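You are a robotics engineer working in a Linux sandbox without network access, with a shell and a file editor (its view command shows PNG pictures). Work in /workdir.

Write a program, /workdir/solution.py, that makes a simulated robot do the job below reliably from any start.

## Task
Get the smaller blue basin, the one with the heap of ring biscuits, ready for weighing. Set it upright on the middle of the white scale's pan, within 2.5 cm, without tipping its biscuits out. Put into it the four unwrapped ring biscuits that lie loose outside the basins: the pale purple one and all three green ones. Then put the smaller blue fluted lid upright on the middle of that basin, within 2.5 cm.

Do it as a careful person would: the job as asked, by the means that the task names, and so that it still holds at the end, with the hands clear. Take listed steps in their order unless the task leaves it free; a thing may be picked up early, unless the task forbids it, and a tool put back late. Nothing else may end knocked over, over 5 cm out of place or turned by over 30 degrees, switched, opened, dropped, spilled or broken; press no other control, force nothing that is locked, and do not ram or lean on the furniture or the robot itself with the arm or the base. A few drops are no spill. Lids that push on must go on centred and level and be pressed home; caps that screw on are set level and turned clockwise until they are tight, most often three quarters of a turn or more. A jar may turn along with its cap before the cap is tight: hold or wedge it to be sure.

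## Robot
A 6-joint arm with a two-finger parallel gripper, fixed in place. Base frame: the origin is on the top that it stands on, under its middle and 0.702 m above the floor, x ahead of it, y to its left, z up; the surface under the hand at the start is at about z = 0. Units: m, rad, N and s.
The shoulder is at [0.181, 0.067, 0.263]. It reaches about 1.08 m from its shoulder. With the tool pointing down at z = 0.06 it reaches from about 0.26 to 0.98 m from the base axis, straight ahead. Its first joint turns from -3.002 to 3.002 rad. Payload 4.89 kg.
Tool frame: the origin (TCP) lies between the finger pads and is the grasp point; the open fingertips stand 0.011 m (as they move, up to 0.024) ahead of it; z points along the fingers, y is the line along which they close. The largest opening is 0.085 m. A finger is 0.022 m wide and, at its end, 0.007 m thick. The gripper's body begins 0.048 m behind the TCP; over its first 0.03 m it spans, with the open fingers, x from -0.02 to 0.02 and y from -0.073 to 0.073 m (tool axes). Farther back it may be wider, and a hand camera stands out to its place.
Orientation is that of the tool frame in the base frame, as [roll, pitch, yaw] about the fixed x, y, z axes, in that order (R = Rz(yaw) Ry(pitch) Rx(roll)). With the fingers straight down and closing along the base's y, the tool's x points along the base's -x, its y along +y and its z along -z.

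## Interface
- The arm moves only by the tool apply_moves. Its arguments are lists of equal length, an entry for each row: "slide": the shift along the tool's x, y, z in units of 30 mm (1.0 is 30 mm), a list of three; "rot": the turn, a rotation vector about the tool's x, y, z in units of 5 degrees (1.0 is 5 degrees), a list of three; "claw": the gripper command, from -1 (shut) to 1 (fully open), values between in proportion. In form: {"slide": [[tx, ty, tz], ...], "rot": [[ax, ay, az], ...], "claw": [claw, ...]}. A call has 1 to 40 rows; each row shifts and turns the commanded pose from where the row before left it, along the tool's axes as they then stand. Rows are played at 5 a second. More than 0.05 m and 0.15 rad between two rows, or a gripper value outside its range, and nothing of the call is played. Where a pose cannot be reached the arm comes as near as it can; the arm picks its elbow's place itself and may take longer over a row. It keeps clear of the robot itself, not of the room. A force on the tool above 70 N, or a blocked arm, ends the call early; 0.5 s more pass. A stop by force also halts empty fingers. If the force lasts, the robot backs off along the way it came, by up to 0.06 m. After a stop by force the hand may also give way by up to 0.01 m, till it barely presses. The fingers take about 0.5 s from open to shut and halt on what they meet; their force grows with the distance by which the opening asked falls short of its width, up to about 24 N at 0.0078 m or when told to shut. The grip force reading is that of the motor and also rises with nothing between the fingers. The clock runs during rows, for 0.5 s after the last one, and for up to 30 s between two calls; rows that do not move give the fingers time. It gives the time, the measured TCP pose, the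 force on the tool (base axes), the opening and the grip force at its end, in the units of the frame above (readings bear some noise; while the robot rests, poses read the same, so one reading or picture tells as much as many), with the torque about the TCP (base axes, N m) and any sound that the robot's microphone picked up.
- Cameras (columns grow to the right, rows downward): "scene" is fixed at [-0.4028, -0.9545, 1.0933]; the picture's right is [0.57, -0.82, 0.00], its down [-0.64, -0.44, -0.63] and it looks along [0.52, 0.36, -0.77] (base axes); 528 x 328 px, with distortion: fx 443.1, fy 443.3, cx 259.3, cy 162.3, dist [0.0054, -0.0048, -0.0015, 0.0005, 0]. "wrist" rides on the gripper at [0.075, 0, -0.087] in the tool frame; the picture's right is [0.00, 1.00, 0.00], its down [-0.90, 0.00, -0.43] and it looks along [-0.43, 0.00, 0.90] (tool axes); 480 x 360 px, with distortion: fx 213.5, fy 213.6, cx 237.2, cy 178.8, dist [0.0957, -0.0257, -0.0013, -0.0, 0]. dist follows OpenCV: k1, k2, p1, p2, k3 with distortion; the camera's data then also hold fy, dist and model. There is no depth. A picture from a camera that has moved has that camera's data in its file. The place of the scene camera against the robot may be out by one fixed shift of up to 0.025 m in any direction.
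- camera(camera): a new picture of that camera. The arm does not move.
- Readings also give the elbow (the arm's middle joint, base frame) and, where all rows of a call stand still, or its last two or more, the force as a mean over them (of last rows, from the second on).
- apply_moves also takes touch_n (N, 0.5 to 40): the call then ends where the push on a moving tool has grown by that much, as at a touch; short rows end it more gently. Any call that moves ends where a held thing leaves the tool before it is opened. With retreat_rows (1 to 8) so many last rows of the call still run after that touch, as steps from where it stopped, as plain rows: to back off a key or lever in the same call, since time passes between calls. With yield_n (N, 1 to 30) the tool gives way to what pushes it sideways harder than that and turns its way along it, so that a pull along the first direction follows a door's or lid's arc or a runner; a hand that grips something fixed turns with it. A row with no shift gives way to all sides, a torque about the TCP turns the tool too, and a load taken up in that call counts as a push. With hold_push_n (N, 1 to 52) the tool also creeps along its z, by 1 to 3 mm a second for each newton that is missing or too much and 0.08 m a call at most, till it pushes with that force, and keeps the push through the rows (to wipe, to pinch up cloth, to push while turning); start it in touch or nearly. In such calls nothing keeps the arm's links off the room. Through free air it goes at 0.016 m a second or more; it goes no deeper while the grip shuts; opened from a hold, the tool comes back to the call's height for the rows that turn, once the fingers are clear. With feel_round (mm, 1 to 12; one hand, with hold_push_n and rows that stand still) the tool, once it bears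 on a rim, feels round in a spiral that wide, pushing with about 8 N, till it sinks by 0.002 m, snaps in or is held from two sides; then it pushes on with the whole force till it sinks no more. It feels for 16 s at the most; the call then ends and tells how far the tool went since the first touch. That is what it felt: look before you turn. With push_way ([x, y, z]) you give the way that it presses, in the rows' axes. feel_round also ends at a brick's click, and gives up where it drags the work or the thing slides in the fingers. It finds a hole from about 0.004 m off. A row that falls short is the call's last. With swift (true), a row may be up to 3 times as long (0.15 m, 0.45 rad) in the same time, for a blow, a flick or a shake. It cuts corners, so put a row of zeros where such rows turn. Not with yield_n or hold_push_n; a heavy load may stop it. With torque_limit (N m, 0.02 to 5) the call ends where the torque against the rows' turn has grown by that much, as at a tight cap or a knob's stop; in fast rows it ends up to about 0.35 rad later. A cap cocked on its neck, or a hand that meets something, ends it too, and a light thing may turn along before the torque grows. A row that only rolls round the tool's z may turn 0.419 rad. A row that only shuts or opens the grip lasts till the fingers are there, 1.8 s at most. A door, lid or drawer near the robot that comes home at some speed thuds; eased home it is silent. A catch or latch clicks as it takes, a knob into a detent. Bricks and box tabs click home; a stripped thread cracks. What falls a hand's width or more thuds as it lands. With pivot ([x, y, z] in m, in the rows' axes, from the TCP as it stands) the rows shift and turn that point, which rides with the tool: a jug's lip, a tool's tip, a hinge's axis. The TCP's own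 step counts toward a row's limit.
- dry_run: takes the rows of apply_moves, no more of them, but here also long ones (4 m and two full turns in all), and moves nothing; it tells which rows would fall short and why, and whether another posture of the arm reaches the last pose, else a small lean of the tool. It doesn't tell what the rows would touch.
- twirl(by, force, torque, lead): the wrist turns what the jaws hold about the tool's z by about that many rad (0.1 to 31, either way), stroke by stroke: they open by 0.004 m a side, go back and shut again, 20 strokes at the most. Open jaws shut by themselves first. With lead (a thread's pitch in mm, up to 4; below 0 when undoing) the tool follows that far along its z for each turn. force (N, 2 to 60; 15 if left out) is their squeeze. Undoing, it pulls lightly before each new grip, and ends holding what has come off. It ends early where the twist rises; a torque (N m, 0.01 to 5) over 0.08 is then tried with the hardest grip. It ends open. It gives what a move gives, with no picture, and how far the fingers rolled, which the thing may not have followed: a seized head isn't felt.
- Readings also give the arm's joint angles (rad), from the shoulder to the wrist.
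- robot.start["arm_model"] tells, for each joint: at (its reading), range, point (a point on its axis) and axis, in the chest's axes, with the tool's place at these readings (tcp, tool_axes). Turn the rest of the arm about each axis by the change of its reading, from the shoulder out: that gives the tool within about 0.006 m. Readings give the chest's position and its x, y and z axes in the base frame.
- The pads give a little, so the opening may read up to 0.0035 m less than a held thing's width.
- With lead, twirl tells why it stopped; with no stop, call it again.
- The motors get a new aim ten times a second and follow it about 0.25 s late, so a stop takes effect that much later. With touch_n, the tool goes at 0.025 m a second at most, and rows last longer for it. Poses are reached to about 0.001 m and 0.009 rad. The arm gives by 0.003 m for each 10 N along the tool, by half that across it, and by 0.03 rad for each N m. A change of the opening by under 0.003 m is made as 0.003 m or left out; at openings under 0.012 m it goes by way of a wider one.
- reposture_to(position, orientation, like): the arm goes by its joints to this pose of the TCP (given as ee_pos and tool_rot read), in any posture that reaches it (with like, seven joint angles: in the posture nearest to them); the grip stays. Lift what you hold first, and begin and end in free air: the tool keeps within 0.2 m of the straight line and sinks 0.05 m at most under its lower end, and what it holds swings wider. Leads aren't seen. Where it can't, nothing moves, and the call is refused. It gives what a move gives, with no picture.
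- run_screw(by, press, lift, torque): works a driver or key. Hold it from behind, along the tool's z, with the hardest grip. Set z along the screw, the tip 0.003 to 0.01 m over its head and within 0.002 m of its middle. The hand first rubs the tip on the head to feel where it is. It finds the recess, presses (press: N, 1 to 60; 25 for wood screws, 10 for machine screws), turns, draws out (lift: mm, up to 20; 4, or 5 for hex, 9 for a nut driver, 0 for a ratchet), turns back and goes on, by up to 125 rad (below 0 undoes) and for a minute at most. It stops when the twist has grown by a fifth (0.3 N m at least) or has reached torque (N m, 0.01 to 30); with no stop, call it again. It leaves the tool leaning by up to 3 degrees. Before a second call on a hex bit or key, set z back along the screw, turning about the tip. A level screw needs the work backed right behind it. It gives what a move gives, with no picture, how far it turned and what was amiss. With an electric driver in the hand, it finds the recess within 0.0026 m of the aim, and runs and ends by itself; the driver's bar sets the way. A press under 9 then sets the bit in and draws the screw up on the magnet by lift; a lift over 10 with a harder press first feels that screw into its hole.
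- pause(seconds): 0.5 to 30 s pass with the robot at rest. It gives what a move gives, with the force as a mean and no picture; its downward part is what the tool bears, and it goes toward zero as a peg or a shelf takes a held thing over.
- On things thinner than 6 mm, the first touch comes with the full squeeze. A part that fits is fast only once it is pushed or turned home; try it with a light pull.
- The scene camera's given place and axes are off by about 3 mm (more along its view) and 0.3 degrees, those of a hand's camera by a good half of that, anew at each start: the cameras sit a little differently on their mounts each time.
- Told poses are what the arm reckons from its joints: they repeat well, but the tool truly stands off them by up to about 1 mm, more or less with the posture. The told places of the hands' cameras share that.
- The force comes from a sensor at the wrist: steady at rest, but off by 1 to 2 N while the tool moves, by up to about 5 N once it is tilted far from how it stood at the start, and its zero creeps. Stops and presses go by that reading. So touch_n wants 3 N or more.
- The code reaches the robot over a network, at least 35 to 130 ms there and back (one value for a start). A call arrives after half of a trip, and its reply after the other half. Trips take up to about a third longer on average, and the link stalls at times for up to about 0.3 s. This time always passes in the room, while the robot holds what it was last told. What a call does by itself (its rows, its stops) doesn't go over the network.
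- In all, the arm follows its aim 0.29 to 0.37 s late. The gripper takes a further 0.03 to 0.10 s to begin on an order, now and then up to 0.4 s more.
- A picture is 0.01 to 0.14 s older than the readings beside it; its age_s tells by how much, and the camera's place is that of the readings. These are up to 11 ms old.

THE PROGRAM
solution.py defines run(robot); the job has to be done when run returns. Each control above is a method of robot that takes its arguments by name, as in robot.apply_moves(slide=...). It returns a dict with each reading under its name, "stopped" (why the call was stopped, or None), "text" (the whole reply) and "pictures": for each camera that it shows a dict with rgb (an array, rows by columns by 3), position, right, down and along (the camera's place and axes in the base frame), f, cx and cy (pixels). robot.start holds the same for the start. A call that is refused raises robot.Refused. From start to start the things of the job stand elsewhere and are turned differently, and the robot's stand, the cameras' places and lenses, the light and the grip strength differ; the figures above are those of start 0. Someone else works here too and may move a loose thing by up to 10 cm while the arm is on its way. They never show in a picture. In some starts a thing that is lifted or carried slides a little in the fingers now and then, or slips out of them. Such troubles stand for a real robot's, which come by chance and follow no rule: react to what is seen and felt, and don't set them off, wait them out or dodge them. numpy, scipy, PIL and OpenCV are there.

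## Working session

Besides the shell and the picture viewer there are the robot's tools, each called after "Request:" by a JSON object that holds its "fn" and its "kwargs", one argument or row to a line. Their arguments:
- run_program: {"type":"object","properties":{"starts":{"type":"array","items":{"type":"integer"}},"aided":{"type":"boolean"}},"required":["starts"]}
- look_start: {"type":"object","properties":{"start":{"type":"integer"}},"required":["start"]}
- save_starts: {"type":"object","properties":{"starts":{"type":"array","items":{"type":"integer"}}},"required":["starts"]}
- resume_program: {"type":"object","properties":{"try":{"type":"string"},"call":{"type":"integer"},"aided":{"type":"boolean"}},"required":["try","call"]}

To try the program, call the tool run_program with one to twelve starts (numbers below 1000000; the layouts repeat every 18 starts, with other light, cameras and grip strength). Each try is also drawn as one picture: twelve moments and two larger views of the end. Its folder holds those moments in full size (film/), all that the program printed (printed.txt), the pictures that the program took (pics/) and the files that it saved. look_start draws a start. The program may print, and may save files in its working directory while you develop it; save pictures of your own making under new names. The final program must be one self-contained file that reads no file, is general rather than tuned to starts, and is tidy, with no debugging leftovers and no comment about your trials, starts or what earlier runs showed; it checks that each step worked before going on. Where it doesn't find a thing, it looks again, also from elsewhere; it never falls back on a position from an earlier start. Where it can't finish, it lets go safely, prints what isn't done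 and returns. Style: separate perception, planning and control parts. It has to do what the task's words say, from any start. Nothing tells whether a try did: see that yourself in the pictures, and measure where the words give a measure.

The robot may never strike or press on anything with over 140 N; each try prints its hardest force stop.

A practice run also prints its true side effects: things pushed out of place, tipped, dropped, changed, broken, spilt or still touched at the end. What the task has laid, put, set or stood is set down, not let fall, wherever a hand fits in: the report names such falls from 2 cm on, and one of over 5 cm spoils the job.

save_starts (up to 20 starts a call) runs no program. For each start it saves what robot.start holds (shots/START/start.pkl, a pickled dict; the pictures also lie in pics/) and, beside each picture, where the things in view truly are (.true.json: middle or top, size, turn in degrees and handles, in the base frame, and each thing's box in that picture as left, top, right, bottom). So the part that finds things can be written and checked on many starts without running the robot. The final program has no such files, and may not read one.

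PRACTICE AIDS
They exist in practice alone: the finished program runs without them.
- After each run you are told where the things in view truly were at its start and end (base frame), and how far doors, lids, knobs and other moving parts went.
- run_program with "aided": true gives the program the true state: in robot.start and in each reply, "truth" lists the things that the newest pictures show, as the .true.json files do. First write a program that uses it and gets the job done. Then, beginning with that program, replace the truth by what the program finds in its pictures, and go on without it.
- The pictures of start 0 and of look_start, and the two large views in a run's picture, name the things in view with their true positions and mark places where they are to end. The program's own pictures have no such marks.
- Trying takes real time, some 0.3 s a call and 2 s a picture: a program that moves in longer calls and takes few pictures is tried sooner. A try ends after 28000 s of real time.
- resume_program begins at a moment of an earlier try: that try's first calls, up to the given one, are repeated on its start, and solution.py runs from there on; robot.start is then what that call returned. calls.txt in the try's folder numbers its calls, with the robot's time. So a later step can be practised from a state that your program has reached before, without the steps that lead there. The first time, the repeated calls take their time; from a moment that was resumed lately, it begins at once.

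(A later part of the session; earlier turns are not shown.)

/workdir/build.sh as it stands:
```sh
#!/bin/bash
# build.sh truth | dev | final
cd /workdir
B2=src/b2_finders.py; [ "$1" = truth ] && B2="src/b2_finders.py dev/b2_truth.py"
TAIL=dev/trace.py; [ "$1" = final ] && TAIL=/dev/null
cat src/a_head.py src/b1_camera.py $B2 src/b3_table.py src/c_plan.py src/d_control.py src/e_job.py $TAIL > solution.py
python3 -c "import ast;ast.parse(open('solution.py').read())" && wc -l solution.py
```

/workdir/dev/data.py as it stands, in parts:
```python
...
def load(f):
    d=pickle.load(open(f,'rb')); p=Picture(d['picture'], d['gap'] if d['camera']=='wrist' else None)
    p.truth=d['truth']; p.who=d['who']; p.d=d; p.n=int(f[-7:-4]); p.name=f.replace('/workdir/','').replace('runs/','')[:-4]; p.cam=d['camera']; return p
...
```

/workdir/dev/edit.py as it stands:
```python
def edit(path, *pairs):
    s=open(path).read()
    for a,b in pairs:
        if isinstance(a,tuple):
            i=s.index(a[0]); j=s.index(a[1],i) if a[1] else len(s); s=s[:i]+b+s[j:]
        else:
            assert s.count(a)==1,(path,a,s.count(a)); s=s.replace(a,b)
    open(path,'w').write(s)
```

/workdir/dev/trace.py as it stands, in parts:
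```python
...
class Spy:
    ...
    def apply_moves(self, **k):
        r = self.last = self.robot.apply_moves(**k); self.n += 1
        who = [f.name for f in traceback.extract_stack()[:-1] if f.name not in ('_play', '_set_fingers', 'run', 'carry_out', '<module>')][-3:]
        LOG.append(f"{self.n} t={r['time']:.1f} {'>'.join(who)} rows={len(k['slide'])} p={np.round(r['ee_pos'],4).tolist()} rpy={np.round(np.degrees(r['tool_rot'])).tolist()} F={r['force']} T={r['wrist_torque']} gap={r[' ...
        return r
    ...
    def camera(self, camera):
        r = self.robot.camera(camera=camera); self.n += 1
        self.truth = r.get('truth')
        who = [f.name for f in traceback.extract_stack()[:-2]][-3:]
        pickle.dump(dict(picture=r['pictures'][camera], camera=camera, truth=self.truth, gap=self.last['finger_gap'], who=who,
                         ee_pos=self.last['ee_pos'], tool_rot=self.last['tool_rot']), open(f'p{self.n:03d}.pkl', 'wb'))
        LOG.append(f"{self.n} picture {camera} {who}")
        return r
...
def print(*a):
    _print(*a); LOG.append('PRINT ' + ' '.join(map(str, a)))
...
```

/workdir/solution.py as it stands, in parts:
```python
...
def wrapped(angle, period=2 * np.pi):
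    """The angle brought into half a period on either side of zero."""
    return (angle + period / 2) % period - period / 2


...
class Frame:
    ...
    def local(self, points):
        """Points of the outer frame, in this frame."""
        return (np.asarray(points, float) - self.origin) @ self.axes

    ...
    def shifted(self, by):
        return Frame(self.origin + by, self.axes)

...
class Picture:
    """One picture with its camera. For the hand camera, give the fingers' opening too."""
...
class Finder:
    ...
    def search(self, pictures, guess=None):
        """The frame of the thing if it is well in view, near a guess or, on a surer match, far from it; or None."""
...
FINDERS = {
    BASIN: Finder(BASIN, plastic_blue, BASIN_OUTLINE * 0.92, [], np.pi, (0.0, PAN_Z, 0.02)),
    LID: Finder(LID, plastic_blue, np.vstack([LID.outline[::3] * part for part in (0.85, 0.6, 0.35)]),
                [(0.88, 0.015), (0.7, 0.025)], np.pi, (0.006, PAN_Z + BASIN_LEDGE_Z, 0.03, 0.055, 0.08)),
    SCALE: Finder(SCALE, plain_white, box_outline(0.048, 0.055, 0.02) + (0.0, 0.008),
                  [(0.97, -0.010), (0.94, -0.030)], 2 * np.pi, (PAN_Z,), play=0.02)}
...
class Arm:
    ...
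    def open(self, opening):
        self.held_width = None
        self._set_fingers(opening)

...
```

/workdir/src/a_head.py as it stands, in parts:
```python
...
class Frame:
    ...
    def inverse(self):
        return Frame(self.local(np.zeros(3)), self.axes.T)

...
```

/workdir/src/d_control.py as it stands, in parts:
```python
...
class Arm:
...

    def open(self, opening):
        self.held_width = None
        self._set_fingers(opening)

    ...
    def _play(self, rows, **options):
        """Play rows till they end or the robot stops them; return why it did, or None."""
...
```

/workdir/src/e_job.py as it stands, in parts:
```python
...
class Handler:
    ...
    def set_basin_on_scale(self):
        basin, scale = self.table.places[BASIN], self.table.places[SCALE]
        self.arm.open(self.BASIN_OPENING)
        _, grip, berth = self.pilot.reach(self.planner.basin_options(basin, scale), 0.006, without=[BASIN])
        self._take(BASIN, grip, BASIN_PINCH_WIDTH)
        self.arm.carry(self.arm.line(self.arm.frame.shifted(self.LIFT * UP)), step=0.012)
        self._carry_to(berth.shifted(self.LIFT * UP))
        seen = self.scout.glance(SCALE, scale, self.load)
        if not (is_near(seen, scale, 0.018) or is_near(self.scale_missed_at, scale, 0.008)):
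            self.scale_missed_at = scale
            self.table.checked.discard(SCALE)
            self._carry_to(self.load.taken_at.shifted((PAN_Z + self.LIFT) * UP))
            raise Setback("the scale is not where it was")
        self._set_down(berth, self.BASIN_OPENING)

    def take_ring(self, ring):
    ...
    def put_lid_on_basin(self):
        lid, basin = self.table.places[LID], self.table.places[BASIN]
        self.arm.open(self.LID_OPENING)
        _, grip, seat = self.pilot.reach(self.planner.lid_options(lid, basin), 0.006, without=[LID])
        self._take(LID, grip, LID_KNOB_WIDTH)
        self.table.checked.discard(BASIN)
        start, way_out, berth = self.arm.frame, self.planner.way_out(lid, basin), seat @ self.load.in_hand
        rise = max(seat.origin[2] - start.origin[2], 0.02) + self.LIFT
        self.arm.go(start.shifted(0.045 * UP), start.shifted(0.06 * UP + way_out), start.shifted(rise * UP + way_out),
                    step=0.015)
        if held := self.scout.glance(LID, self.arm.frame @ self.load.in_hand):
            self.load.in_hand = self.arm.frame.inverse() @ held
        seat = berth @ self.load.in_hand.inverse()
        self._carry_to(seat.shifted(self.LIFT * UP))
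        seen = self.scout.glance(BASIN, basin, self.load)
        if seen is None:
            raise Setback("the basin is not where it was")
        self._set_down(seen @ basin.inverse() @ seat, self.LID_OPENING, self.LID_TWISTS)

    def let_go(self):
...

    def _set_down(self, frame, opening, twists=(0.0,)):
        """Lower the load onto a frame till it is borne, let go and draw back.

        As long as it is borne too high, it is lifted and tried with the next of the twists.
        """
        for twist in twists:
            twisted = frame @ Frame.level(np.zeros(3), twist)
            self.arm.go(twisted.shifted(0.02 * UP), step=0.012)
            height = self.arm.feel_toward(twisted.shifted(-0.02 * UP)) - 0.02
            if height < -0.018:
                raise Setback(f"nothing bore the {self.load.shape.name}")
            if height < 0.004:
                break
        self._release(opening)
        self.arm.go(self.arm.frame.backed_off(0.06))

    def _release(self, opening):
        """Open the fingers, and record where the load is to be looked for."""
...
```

View /workdir/view/b044.png

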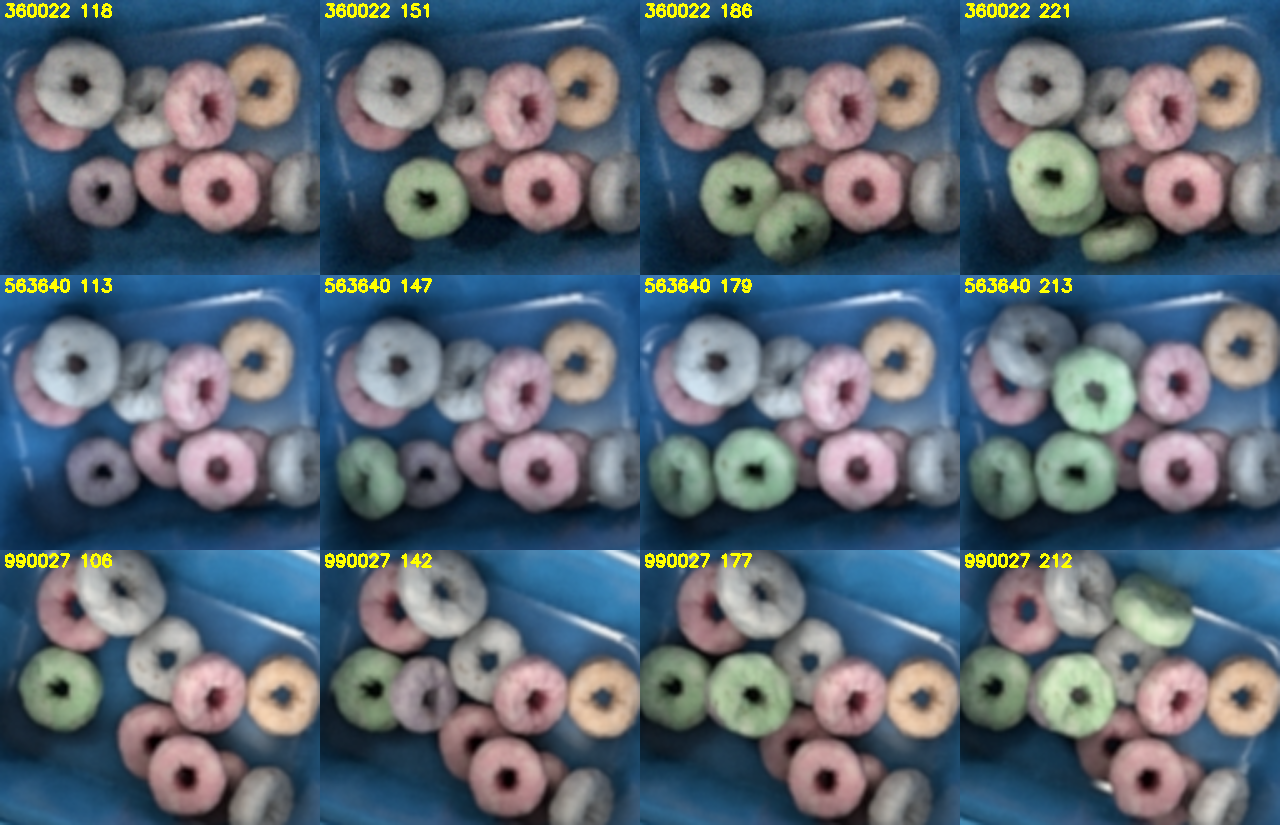

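```bash
cd /workdir && sed -n 160,186p runs/044_start563640/calls.txt | tr '\n' ';'; echo; sed -n 192,230p runs/044_start360022/calls.txt | tr '\n' ';'; echo; python3 - <<'E'
import glob,json,cv2,numpy as np,importlib.util
spec=importlib.util.spec_from_file_location('s','/workdir/solution.py'); s=importlib.util.module_from_spec(spec); 
import sys; sys.modules['s']=s; spec.loader.exec_module(s)
def pic(f):
    c=json.load(open(f[:-4]+'.json')); c['rgb']=cv2.imread(f)[...,::-1].copy(); return s.Picture(c,0.046)
for d in sorted(glob.glob('runs/04[34]_*')):
    P=sorted(glob.glob(d+'/pics/*_wrist.png'))
    b=s.FINDERS[s.BASIN].search([pic(P[-4]),pic(P[-3])]); l=s.FINDERS[s.LID].search([pic(P[-2]),pic(P[-1])], b.shifted(s.BASIN_LEDGE_Z*s.UP))
    print(d[5:], np.round(1000*b.local(l.origin),1), 'tilts',round(np.degrees(b.tilt),1),round(np.degrees(l.tilt),1),'dyaw',round(np.degrees(s.wrapped(l.yaw-b.yaw,np.pi)),1), 'z',round(1000*l.origin[2],1))
E
grep -h "put_lid_on_basin>_set_down>feel" runs/02[123]_*/log.txt runs/042_*/log.txt | sed 's/.* p=\[[^,]*, [^,]*, \([0-9.]*\)\].*F=\(\[[^]]*\]\) T=\(\[[^]]*\]\).*/\1 \2 \3/' | sort | awk '{printf "%s ", $1}'
```

```text
160 238.5 s apply_moves;161 241.8 s apply_moves;162 243.3 s apply_moves;163 244.6 s apply_moves;164 246.3 s apply_moves;165 246.9 s dry_run;166 248.8 s apply_moves;167 250.7 s apply_moves;168 252.6 s apply_moves;169 254.4 s apply_moves;170 256.3 s apply_moves;171 258.4 s apply_moves;172 258.5 s camera;173 260.6 s apply_moves;174 266.1 s apply_moves;175 267.4 s apply_moves;176 269.1 s apply_moves;177 269.4 s dry_run;178 271.1 s apply_moves;179 271.2 s camera;180 272.7 s apply_moves;181 272.8 s camera;182 274.3 s dry_run;183 276.4 s apply_moves;184 276.5 s camera;185 278.2 s apply_moves;186 278.3 s camera;
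192 297.0 s camera;193 298.8 s apply_moves;194 299.1 s dry_run;195 303.7 s apply_moves;196 303.8 s camera;197 305.8 s apply_moves;198 308.2 s apply_moves;199 309.8 s apply_moves;200 311.5 s apply_moves;201 313.1 s apply_moves;202 314.6 s apply_moves;203 315.0 s dry_run;204 317.1 s apply_moves;205 317.2 s camera;206 318.8 s apply_moves;207 318.9 s camera;208 320.6 s dry_run;209 322.8 s apply_moves;210 322.9 s camera;211 324.5 s apply_moves;212 324.6 s camera;213 326.8 s apply_moves;214 327.0 s dry_run;215 328.8 s apply_moves;216 328.9 s camera;217 330.7 s apply_moves;218 333.1 s apply_moves;219 335.2 s apply_moves;220 338.2 s apply_moves;221 338.3 s camera;222 339.1 s dry_run;223 341.1 s apply_moves;224 343.1 s apply_moves;225 345.4 s apply_moves;226 345.5 s camera;227 347.6 s apply_moves;228 350.0 s apply_moves;229 351.6 s apply_moves;230 353.9 s apply_moves;
043_start100 [ 0.5  1.5 65.2] tilts 0.0 0.0 dyaw -0.0 z 110.9
043_start101 [ 1.3  0.2 68.2] tilts 0.0 0.0 dyaw 0.1 z 111.9
043_start102 [-0.1  0.1 69.6] tilts 0.0 0.0 dyaw -0.0 z 110.0
043_start103 [ 1.   1.8 65.2] tilts 0.0 0.0 dyaw 0.1 z 107.2
043_start104 [ 0.1  0.2 69.1] tilts 0.0 0.0 dyaw -0.3 z 114.1
043_start105 [ 1.2  1.9 63.9] tilts 0.0 0.0 dyaw 0.4 z 108.9
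043_start106 [ 1.   1.6 65.4] tilts 0.0 0.0 dyaw -0.0 z 108.1
043_start107 [ 1.3  2.  65.4] tilts 0.0 0.0 dyaw -0.1 z 109.5
043_start108 [ 1.   1.7 65.6] tilts 0.0 0.0 dyaw 0.3 z 113.1
044_start139988 [ 0.   0.1 69.7] tilts 0.0 0.0 dyaw 0.0 z 112.5
044_start222213 [ 1.4  1.8 64.5] tilts 0.0 0.0 dyaw -0.0 z 111.3
044_start360022 [-0.5  0.1 69.6] tilts 0.0 0.0 dyaw 0.1 z 114.7
044_start459995 [ 1.9  1.5 64.8] tilts 0.0 0.0 dyaw 0.1 z 109.3
044_start563640 [ 2.   1.7 64.4] tilts 0.0 0.0 dyaw 0.2 z 112.5
044_start72019 [ 0.3  0.3 69.7] tilts 0.0 0.0 dyaw -0.1 z 111.2
044_start727279 [ 0.1  0.3 70.1] tilts 0.0 0.0 dyaw 0.1 z 113.6
044_start846008 [ 2.5  1.6 66.1] tilts 0.0 0.0 dyaw -0.1 z 112.0
044_start990027 [ 0.3 -0.5 68.7] tilts 0.0 0.0 dyaw 0.6 z 114.8
0.1553 0.1561 0.1562 0.1563 0.1564 0.1564 0.1564 0.1565 0.1565 0.1568 0.1569 0.1572 0.1573 0.1573 0.1582 0.1585 0.1589 0.1596 0.1605 0.1664 
```

```bash
cd /workdir && cp solution.py dev/final_v1.py && sed -n 199,205p runs/044_start846008/calls.txt | tr '\n' ';'; echo; grep "put_lid_on_basin>_set_down>feel" runs/02[123]_*/log.txt runs/042_*/log.txt | sed 's/runs.\([^/]*\).*p=\[[^,]*, [^,]*, \([0-9.]*\)\].*F=\(\[[^]]*\]\) T=\(\[[^]]*\]\).*/\2 \1 \3 \4/' | sort | tail -12
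cat > solution.py <<'E'
import numpy as np
def show(tag, r):
    print(tag, np.round(r['ee_pos'],4), r['force'], r['wrist_torque'], r['finger_gap'], r.get('stopped'), round(r['time'],1))
def truth(robot):
    for t in robot.camera(camera='wrist')['truth']:
        if t['name'] in ('small fluted lid','small serving basin'): print('   ', t['name'], t['centre'], t['yaw'], t.get('foot_top_z'), t.get('tilt'))
def run(robot):
    Z=[0,0,0]; show('touch', robot.start); truth(robot)
    r = robot.apply_moves(slide=[Z]*3, rot=[Z]*3, claw=[-1]*3, hold_push_n=5, feel_round=3); show('round', r); print(r['text'][-400:]); truth(robot)
    r = robot.apply_moves(slide=[Z,Z,Z,[0,0,-1],[0,0,-1]], rot=[Z]*5, claw=[0.1]*5); truth(robot)
E
```

```text
199 302.9 s apply_moves;200 302.9 s camera;201 304.8 s apply_moves;202 307.3 s apply_moves;203 308.6 s apply_moves;204 310.3 s apply_moves;205 310.5 s dry_run;
0.1565 023_start46 [0.1, -0.2, 0.4] [0.0, 0.05, 0.0]
0.1568 022_start33 [0.1, 0.1, 0.8] [-0.02, 0.04, 0.01]
0.1569 022_start51 [0.0, 1.4, 0.6] [-0.25, -0.02, 0.03]
0.1572 042_start85 [0.1, -0.3, 0.8] [-0.01, -0.04, 0.02]
0.1573 042_start76 [0.3, 0.5, 0.9] [-0.06, 0.08, 0.03]
0.1573 042_start81 [0.3, -0.3, 1.2] [0.1, 0.05, 0.02]
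0.1582 022_start57 [-0.4, 0.2, 0.4] [-0.03, -0.02, 0.01]
0.1585 023_start15 [-0.3, -0.3, 1.3] [0.12, 0.0, 0.01]
0.1589 042_start74 [-0.1, -0.1, 2.0] [0.09, 0.06, 0.04]
0.1596 022_start64 [-0.6, 0.8, 0.3] [-0.11, -0.07, 0.0]
0.1605 021_start45 [0.8, 0.5, 1.1] [-0.09, 0.13, 0.0]
0.1664 022_start64 [0.1, -0.2, 0.9] [0.08, 0.03, -0.01]
```

Request:
{"fn": "resume_program", "kwargs": {
  "try": "044_start846008",
  "call": 202,
  "aided": true
}}

```text
start 846008: the program ran to its end; ended at 327 s after 5 calls; force stops 0; side effects: none; picture: runs/045_start846008/film.png
truly, at the start (base frame, m): small serving basin middle [0.414, -0.442, 0.034], turned 135.0 degrees; scale pan top [0.195, -0.836, 0.043], turned 16.0 degrees; ring biscuit middle [0.455, -0.566, 0.007], turned 52.0 degrees; ring biscuit middle [0.644, -0.77, 0.008], turned -60.0 degrees; ring biscuit middle [0.165, -0.603, 0.014], turned -131.0 degrees; ring biscuit middle [0.549, -0.515, 0.008], turned -132.0 degrees; small fluted lid middle [0.371, -0.766, 0.028], turned 132.0 degrees; ring biscuit middle [0.455, -0.439, 0.025], turned 81.0 degrees; ring biscuit middle [0.464, -0.424, 0.011], turned 129.0 degrees; ring biscuit middle [0.384, -0.439, 0.026], turned -145.0 degrees; ring biscuit middle [0.43, -0.45, 0.017], turned -118.0 degrees; ring biscuit middle [0.412, -0.465, 0.03], turned 149.0 degrees; ring biscuit middle [0.404, -0.433, 0.011], turned -74.0 degrees; ring biscuit middle [0.37, -0.448, 0.011], turned 32.0 degrees; ring biscuit middle [0.352, -0.462, 0.019], turned -38.0 degrees; ring biscuit middle [0.396, -0.488, 0.011], turned -28.0 degrees
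truly, at the end (base frame, m): small serving basin middle [0.19, -0.84, 0.077], turned -164.0 degrees; small fluted lid middle [0.191, -0.843, 0.125], turned -164.0 degrees; digital scale middle [0.199, -0.851, 0.024], turned 16.0 degrees; scale tare key middle [0.27, -0.909, 0.033], slid to -0.0 (shut 0.0, open 0.002); wallet flap middle [0.044, -0.843, 0.026], turned to -0.0 degrees (shut 0.0, open 175.0); paper receipt middle [0.042, -0.812, 0.019], its own corners [[0.083, -0.794, 0.019], [0.052, -0.769, 0.019], [0.001, -0.83, 0.019], [0.031, -0.856, 0.019]], 100% lying open; leather wallet middle [0.04, -0.846, 0.013], turned 132.0 degrees; ring biscuit packet middle [0.069, -0.96, 0.015], turned 144.0 degrees; rubber scrap middle [0.2, -0.673, 0.008], turned 135.0 degrees; ring biscuit packet middle [0.081, -1.001, 0.026], turned -171.0 degrees; ring biscuit packet middle [0.019, -0.962, 0.023], turned -172.0 degrees; ring biscuit packet middle [-0.003, -0.927, 0.023], turned 173.0 degrees; phone neck holder middle [0.211, -1.109, 0.015], turned 135.0 degrees; ring biscuit packet middle [0.003, -1.036, 0.045], turned -128.0 degrees; ring biscuit packet middle [0.007, -1.026, 0.029], turned 169.0 degrees; four-ring packet middle [-0.041, -0.976, 0.03], turned 156.0 degrees
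truly, parts that move: wallet flap turns from 0 (shut) to 175 (open) degrees: -0 at the start, -0 to -0 on the way, -0 at the end; scale tare key slides from 0 (shut) to 2 (open) mm: -0 at the start, -0 to -0 on the way, -0 at the end
touch [ 0.1893 -0.8401  0.1605] [-0.3, 0.1, 0.4] [0.0, 0.03, 0.0] 0.0264 stopped in row 10: the force on the tool changed by as much as was asked; the commanded pose now lies on the row's line, as far along as the tool got 307.3
    small serving basin [0.191, -0.84, 0.077] -164.0 [0.043, 0.111] 0
    small fluted lid [0.189, -0.84, 0.129] -164.0 [0.103, 0.154] 3
round [ 0.19   -0.8412  0.1563] [1.2, 0.4, 4.5] [-0.04, 0.01, 0.07] 0.0264 None 324.7
4.44]
wrist_torque: [-0.04, 0.01, 0.07]
finger_gap: 0.0264
finger_force: 23.4
joint angles: [-1.58, 1.012, 0.0, 0.787, 1.791, 1.557, -1.868]
elbow: [0.064, -0.3599, 0.4879]
joints allow a turn about the tool's z of: [4.887, -1.047]
the tool went since the first touch: [0.0006, -0.001, -0.004]
chest position: [-0.0, 0.0, 0.2632]
chest axes: [[1.0, 0.0, 0.0], [0.0, 1.0, -0.0001], [0.0, 0.0001, 1.0]]
    small serving basin [0.19, -0.839, 0.076] -164.0 [0.042, 0.111] 0
    small fluted lid [0.191, -0.841, 0.125] -164.0 [0.103, 0.147] 0
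    small serving basin [0.19, -0.84, 0.077] -164.0 [0.043, 0.111] 0
    small fluted lid [0.191, -0.843, 0.125] -164.0 [0.104, 0.147] 0
```

```bash
cd /workdir && sed -i 's/print(r\[.text.\]\[-400:\]); //' solution.py && sed -n 203,207p runs/043_start101/calls.txt | tr '\n' ';'; sed -n 224,228p runs/044_start727279/calls.txt | tr '\n' ';'
```

```text
203 316.6 s camera;204 318.6 s apply_moves;205 321.4 s apply_moves;206 322.8 s apply_moves;207 324.5 s apply_moves;224 318.6 s camera;225 320.6 s apply_moves;226 323.4 s apply_moves;227 324.7 s apply_moves;228 326.3 s apply_moves;
```

Request:
{"fn": "resume_program", "kwargs": {
  "try": "043_start101",
  "call": 205,
  "aided": true
}}

```text
start 101: the program ran to its end; ended at 341 s after 5 calls; force stops 0; side effects: none; picture: runs/046_start101/film.png
truly, at the start (base frame, m): small serving basin middle [0.343, -0.371, 0.034], turned 135.0 degrees; scale pan top [0.124, -0.765, 0.043], turned 16.0 degrees; ring biscuit middle [0.422, -0.504, 0.007], turned 22.0 degrees; ring biscuit middle [0.522, -0.413, 0.008], turned 39.0 degrees; ring biscuit middle [0.106, -0.537, 0.014], turned 170.0 degrees; ring biscuit middle [0.57, -0.345, 0.008], turned 178.0 degrees; small fluted lid middle [0.3, -0.695, 0.028], turned 132.0 degrees; rubber scrap middle [0.129, -0.602, 0.008], turned 135.0 degrees; large fluted lid middle [-0.272, -0.564, 0.27], turned 126.0 degrees; crumpled film bag middle [0.06, -0.389, 0.008], its own corners [[0.051, -0.322, 0.008], [-0.004, -0.366, 0.009], [0.066, -0.452, 0.007], [0.12, -0.408, 0.007]], 100% lying open; digital scale middle [0.129, -0.78, 0.024], turned 16.0 degrees; paper receipt middle [-0.029, -0.742, 0.019], its own corners [[0.012, -0.724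, 0.019], [-0.018, -0.698, 0.019], [-0.07, -0.759, 0.019], [-0.039, -0.785, 0.019]], 100% lying open; wallet flap middle [-0.027, -0.772, 0.026], turned to -0.0 degrees (shut 0.0, open 175.0); ring biscuit middle [0.281, -0.392, 0.019], turned -38.0 degrees; leather wallet middle [-0.03, -0.775, 0.013], turned 132.0 degrees
truly, at the end (base frame, m): small serving basin middle [0.125, -0.768, 0.077], turned 16.0 degrees; small fluted lid middle [0.127, -0.769, 0.125], turned -165.0 degrees; digital scale middle [0.129, -0.78, 0.024], turned 16.0 degrees; scale tare key middle [0.199, -0.838, 0.033], slid to -0.0 (shut 0.0, open 0.002); wallet flap middle [-0.027, -0.772, 0.026], turned to -0.0 degrees (shut 0.0, open 175.0); paper receipt middle [-0.029, -0.742, 0.019], its own corners [[0.012, -0.724, 0.019], [-0.018, -0.698, 0.019], [-0.07, -0.759, 0.019], [-0.039, -0.785, 0.019]], 100% lying open; leather wallet middle [-0.03, -0.775, 0.013], turned 132.0 degrees; ring biscuit packet middle [-0.002, -0.889, 0.015], turned 144.0 degrees; rubber scrap middle [0.129, -0.602, 0.008], turned 135.0 degrees; ring biscuit packet middle [0.01, -0.93, 0.026], turned -171.0 degrees; ring biscuit packet middle [-0.051, -0.891, 0.023], turned -172.0 degrees; ring biscuit packet middle [-0.073, -0.857, 0.023], turned 173.0 degrees; phone neck holder middle [0.14, -1.038, 0.015], turned 135.0 degrees; ring biscuit packet middle [-0.068, -0.965, 0.045], turned -128.0 degrees; ring biscuit packet middle [-0.064, -0.955, 0.029], turned 169.0 degrees; four-ring packet middle [-0.111, -0.905, 0.03], turned 156.0 degrees
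truly, parts that move: wallet flap turns from 0 (shut) to 175 (open) degrees: -0 at the start, -0 to -0 on the way, -0 at the end; scale tare key slides from 0 (shut) to 2 (open) mm: -0 at the start, -0 to -0 on the way, -0 at the end; scale power key slides from 0 (shut) to 2 (open) mm: -0 at the start, -0 to -0 on the way, -0 at the end
touch [ 0.1256 -0.767   0.1564] [0.1, -0.2, 0.3] [0.12, -0.02, -0.02] 0.0264 stopped in row 11: the force on the tool changed by as much as was asked; the commanded pose now lies on the row's line, as far along as the tool got 321.4
    small serving basin [0.126, -0.767, 0.077] 15.0 [0.043, 0.111] 0
    small fluted lid [0.125, -0.767, 0.125] -165.0 [0.104, 0.147] 0
round [ 0.1269 -0.7695  0.1561] [-0.8, 1.2, 4.8] [-0.01, -0.06, 0.05] 0.0264 None 338.9
    small serving basin [0.125, -0.768, 0.076] 16.0 [0.042, 0.111] 0
    small fluted lid [0.127, -0.769, 0.125] -165.0 [0.103, 0.147] 0
    small serving basin [0.125, -0.768, 0.077] 16.0 [0.043, 0.111] 0
    small fluted lid [0.127, -0.769, 0.125] -165.0 [0.104, 0.147] 0
```

```bash
cd /workdir && python3 - <<'E'
import sys; sys.path.insert(0,'dev')
from edit import edit
edit('src/d_control.py',
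('''    def open(self, opening):
''','''    def feel_for_seat(self):
        """Bear lightly on a load that touches down and feel round, so that an edge caught on a rim drops in."""
        self._play([self.STILL] * 3, hold_push_n=5.0, feel_round=3)

    def open(self, opening):
'''))
edit('src/e_job.py',
('''        self._set_down(berth, self.BASIN_OPENING)
''','''        self._set_down(berth)
        self._leave(self.BASIN_OPENING)
'''),
('''        self._set_down(seen @ basin.inverse() @ seat, self.LID_OPENING, self.LID_TWISTS)
''','''        self._set_down(seen @ basin.inverse() @ seat, self.LID_TWISTS)
        self.arm.feel_for_seat()
        self._leave(self.LID_OPENING)
'''),
('''    def _set_down(self, frame, opening, twists=(0.0,)):
        """Lower the load onto a frame till it is borne, let go and draw back.
''','''    def _set_down(self, frame, twists=(0.0,)):
        """Lower the load onto a frame till it is borne.
'''),
('''                break
        self._release(opening)
''','''                break

    def _leave(self, opening):
        self._release(opening)
'''))
E
./build.sh final && diff dev/final_v1.py solution.py; awk 'length>120' solution.py
```

```text
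1701 solution.py
1183a1184,1187
>     def feel_for_seat(self):
>         """Bear lightly on a load that touches down and feel round, so that an edge caught on a rim drops in."""
>         self._play([self.STILL] * 3, hold_push_n=5.0, feel_round=3)
> 
1485c1489,1490
<         self._set_down(berth, self.BASIN_OPENING)
---
>         self._set_down(berth)
>         self._leave(self.BASIN_OPENING)
1533c1538,1540
<         self._set_down(seen @ basin.inverse() @ seat, self.LID_OPENING, self.LID_TWISTS)
---
>         self._set_down(seen @ basin.inverse() @ seat, self.LID_TWISTS)
>         self.arm.feel_for_seat()
>         self._leave(self.LID_OPENING)
1564,1565c1571,1572
<     def _set_down(self, frame, opening, twists=(0.0,)):
<         """Lower the load onto a frame till it is borne, let go and draw back.
---
>     def _set_down(self, frame, twists=(0.0,)):
>         """Lower the load onto a frame till it is borne.
1576a1584,1585
> 
>     def _leave(self, opening):
```

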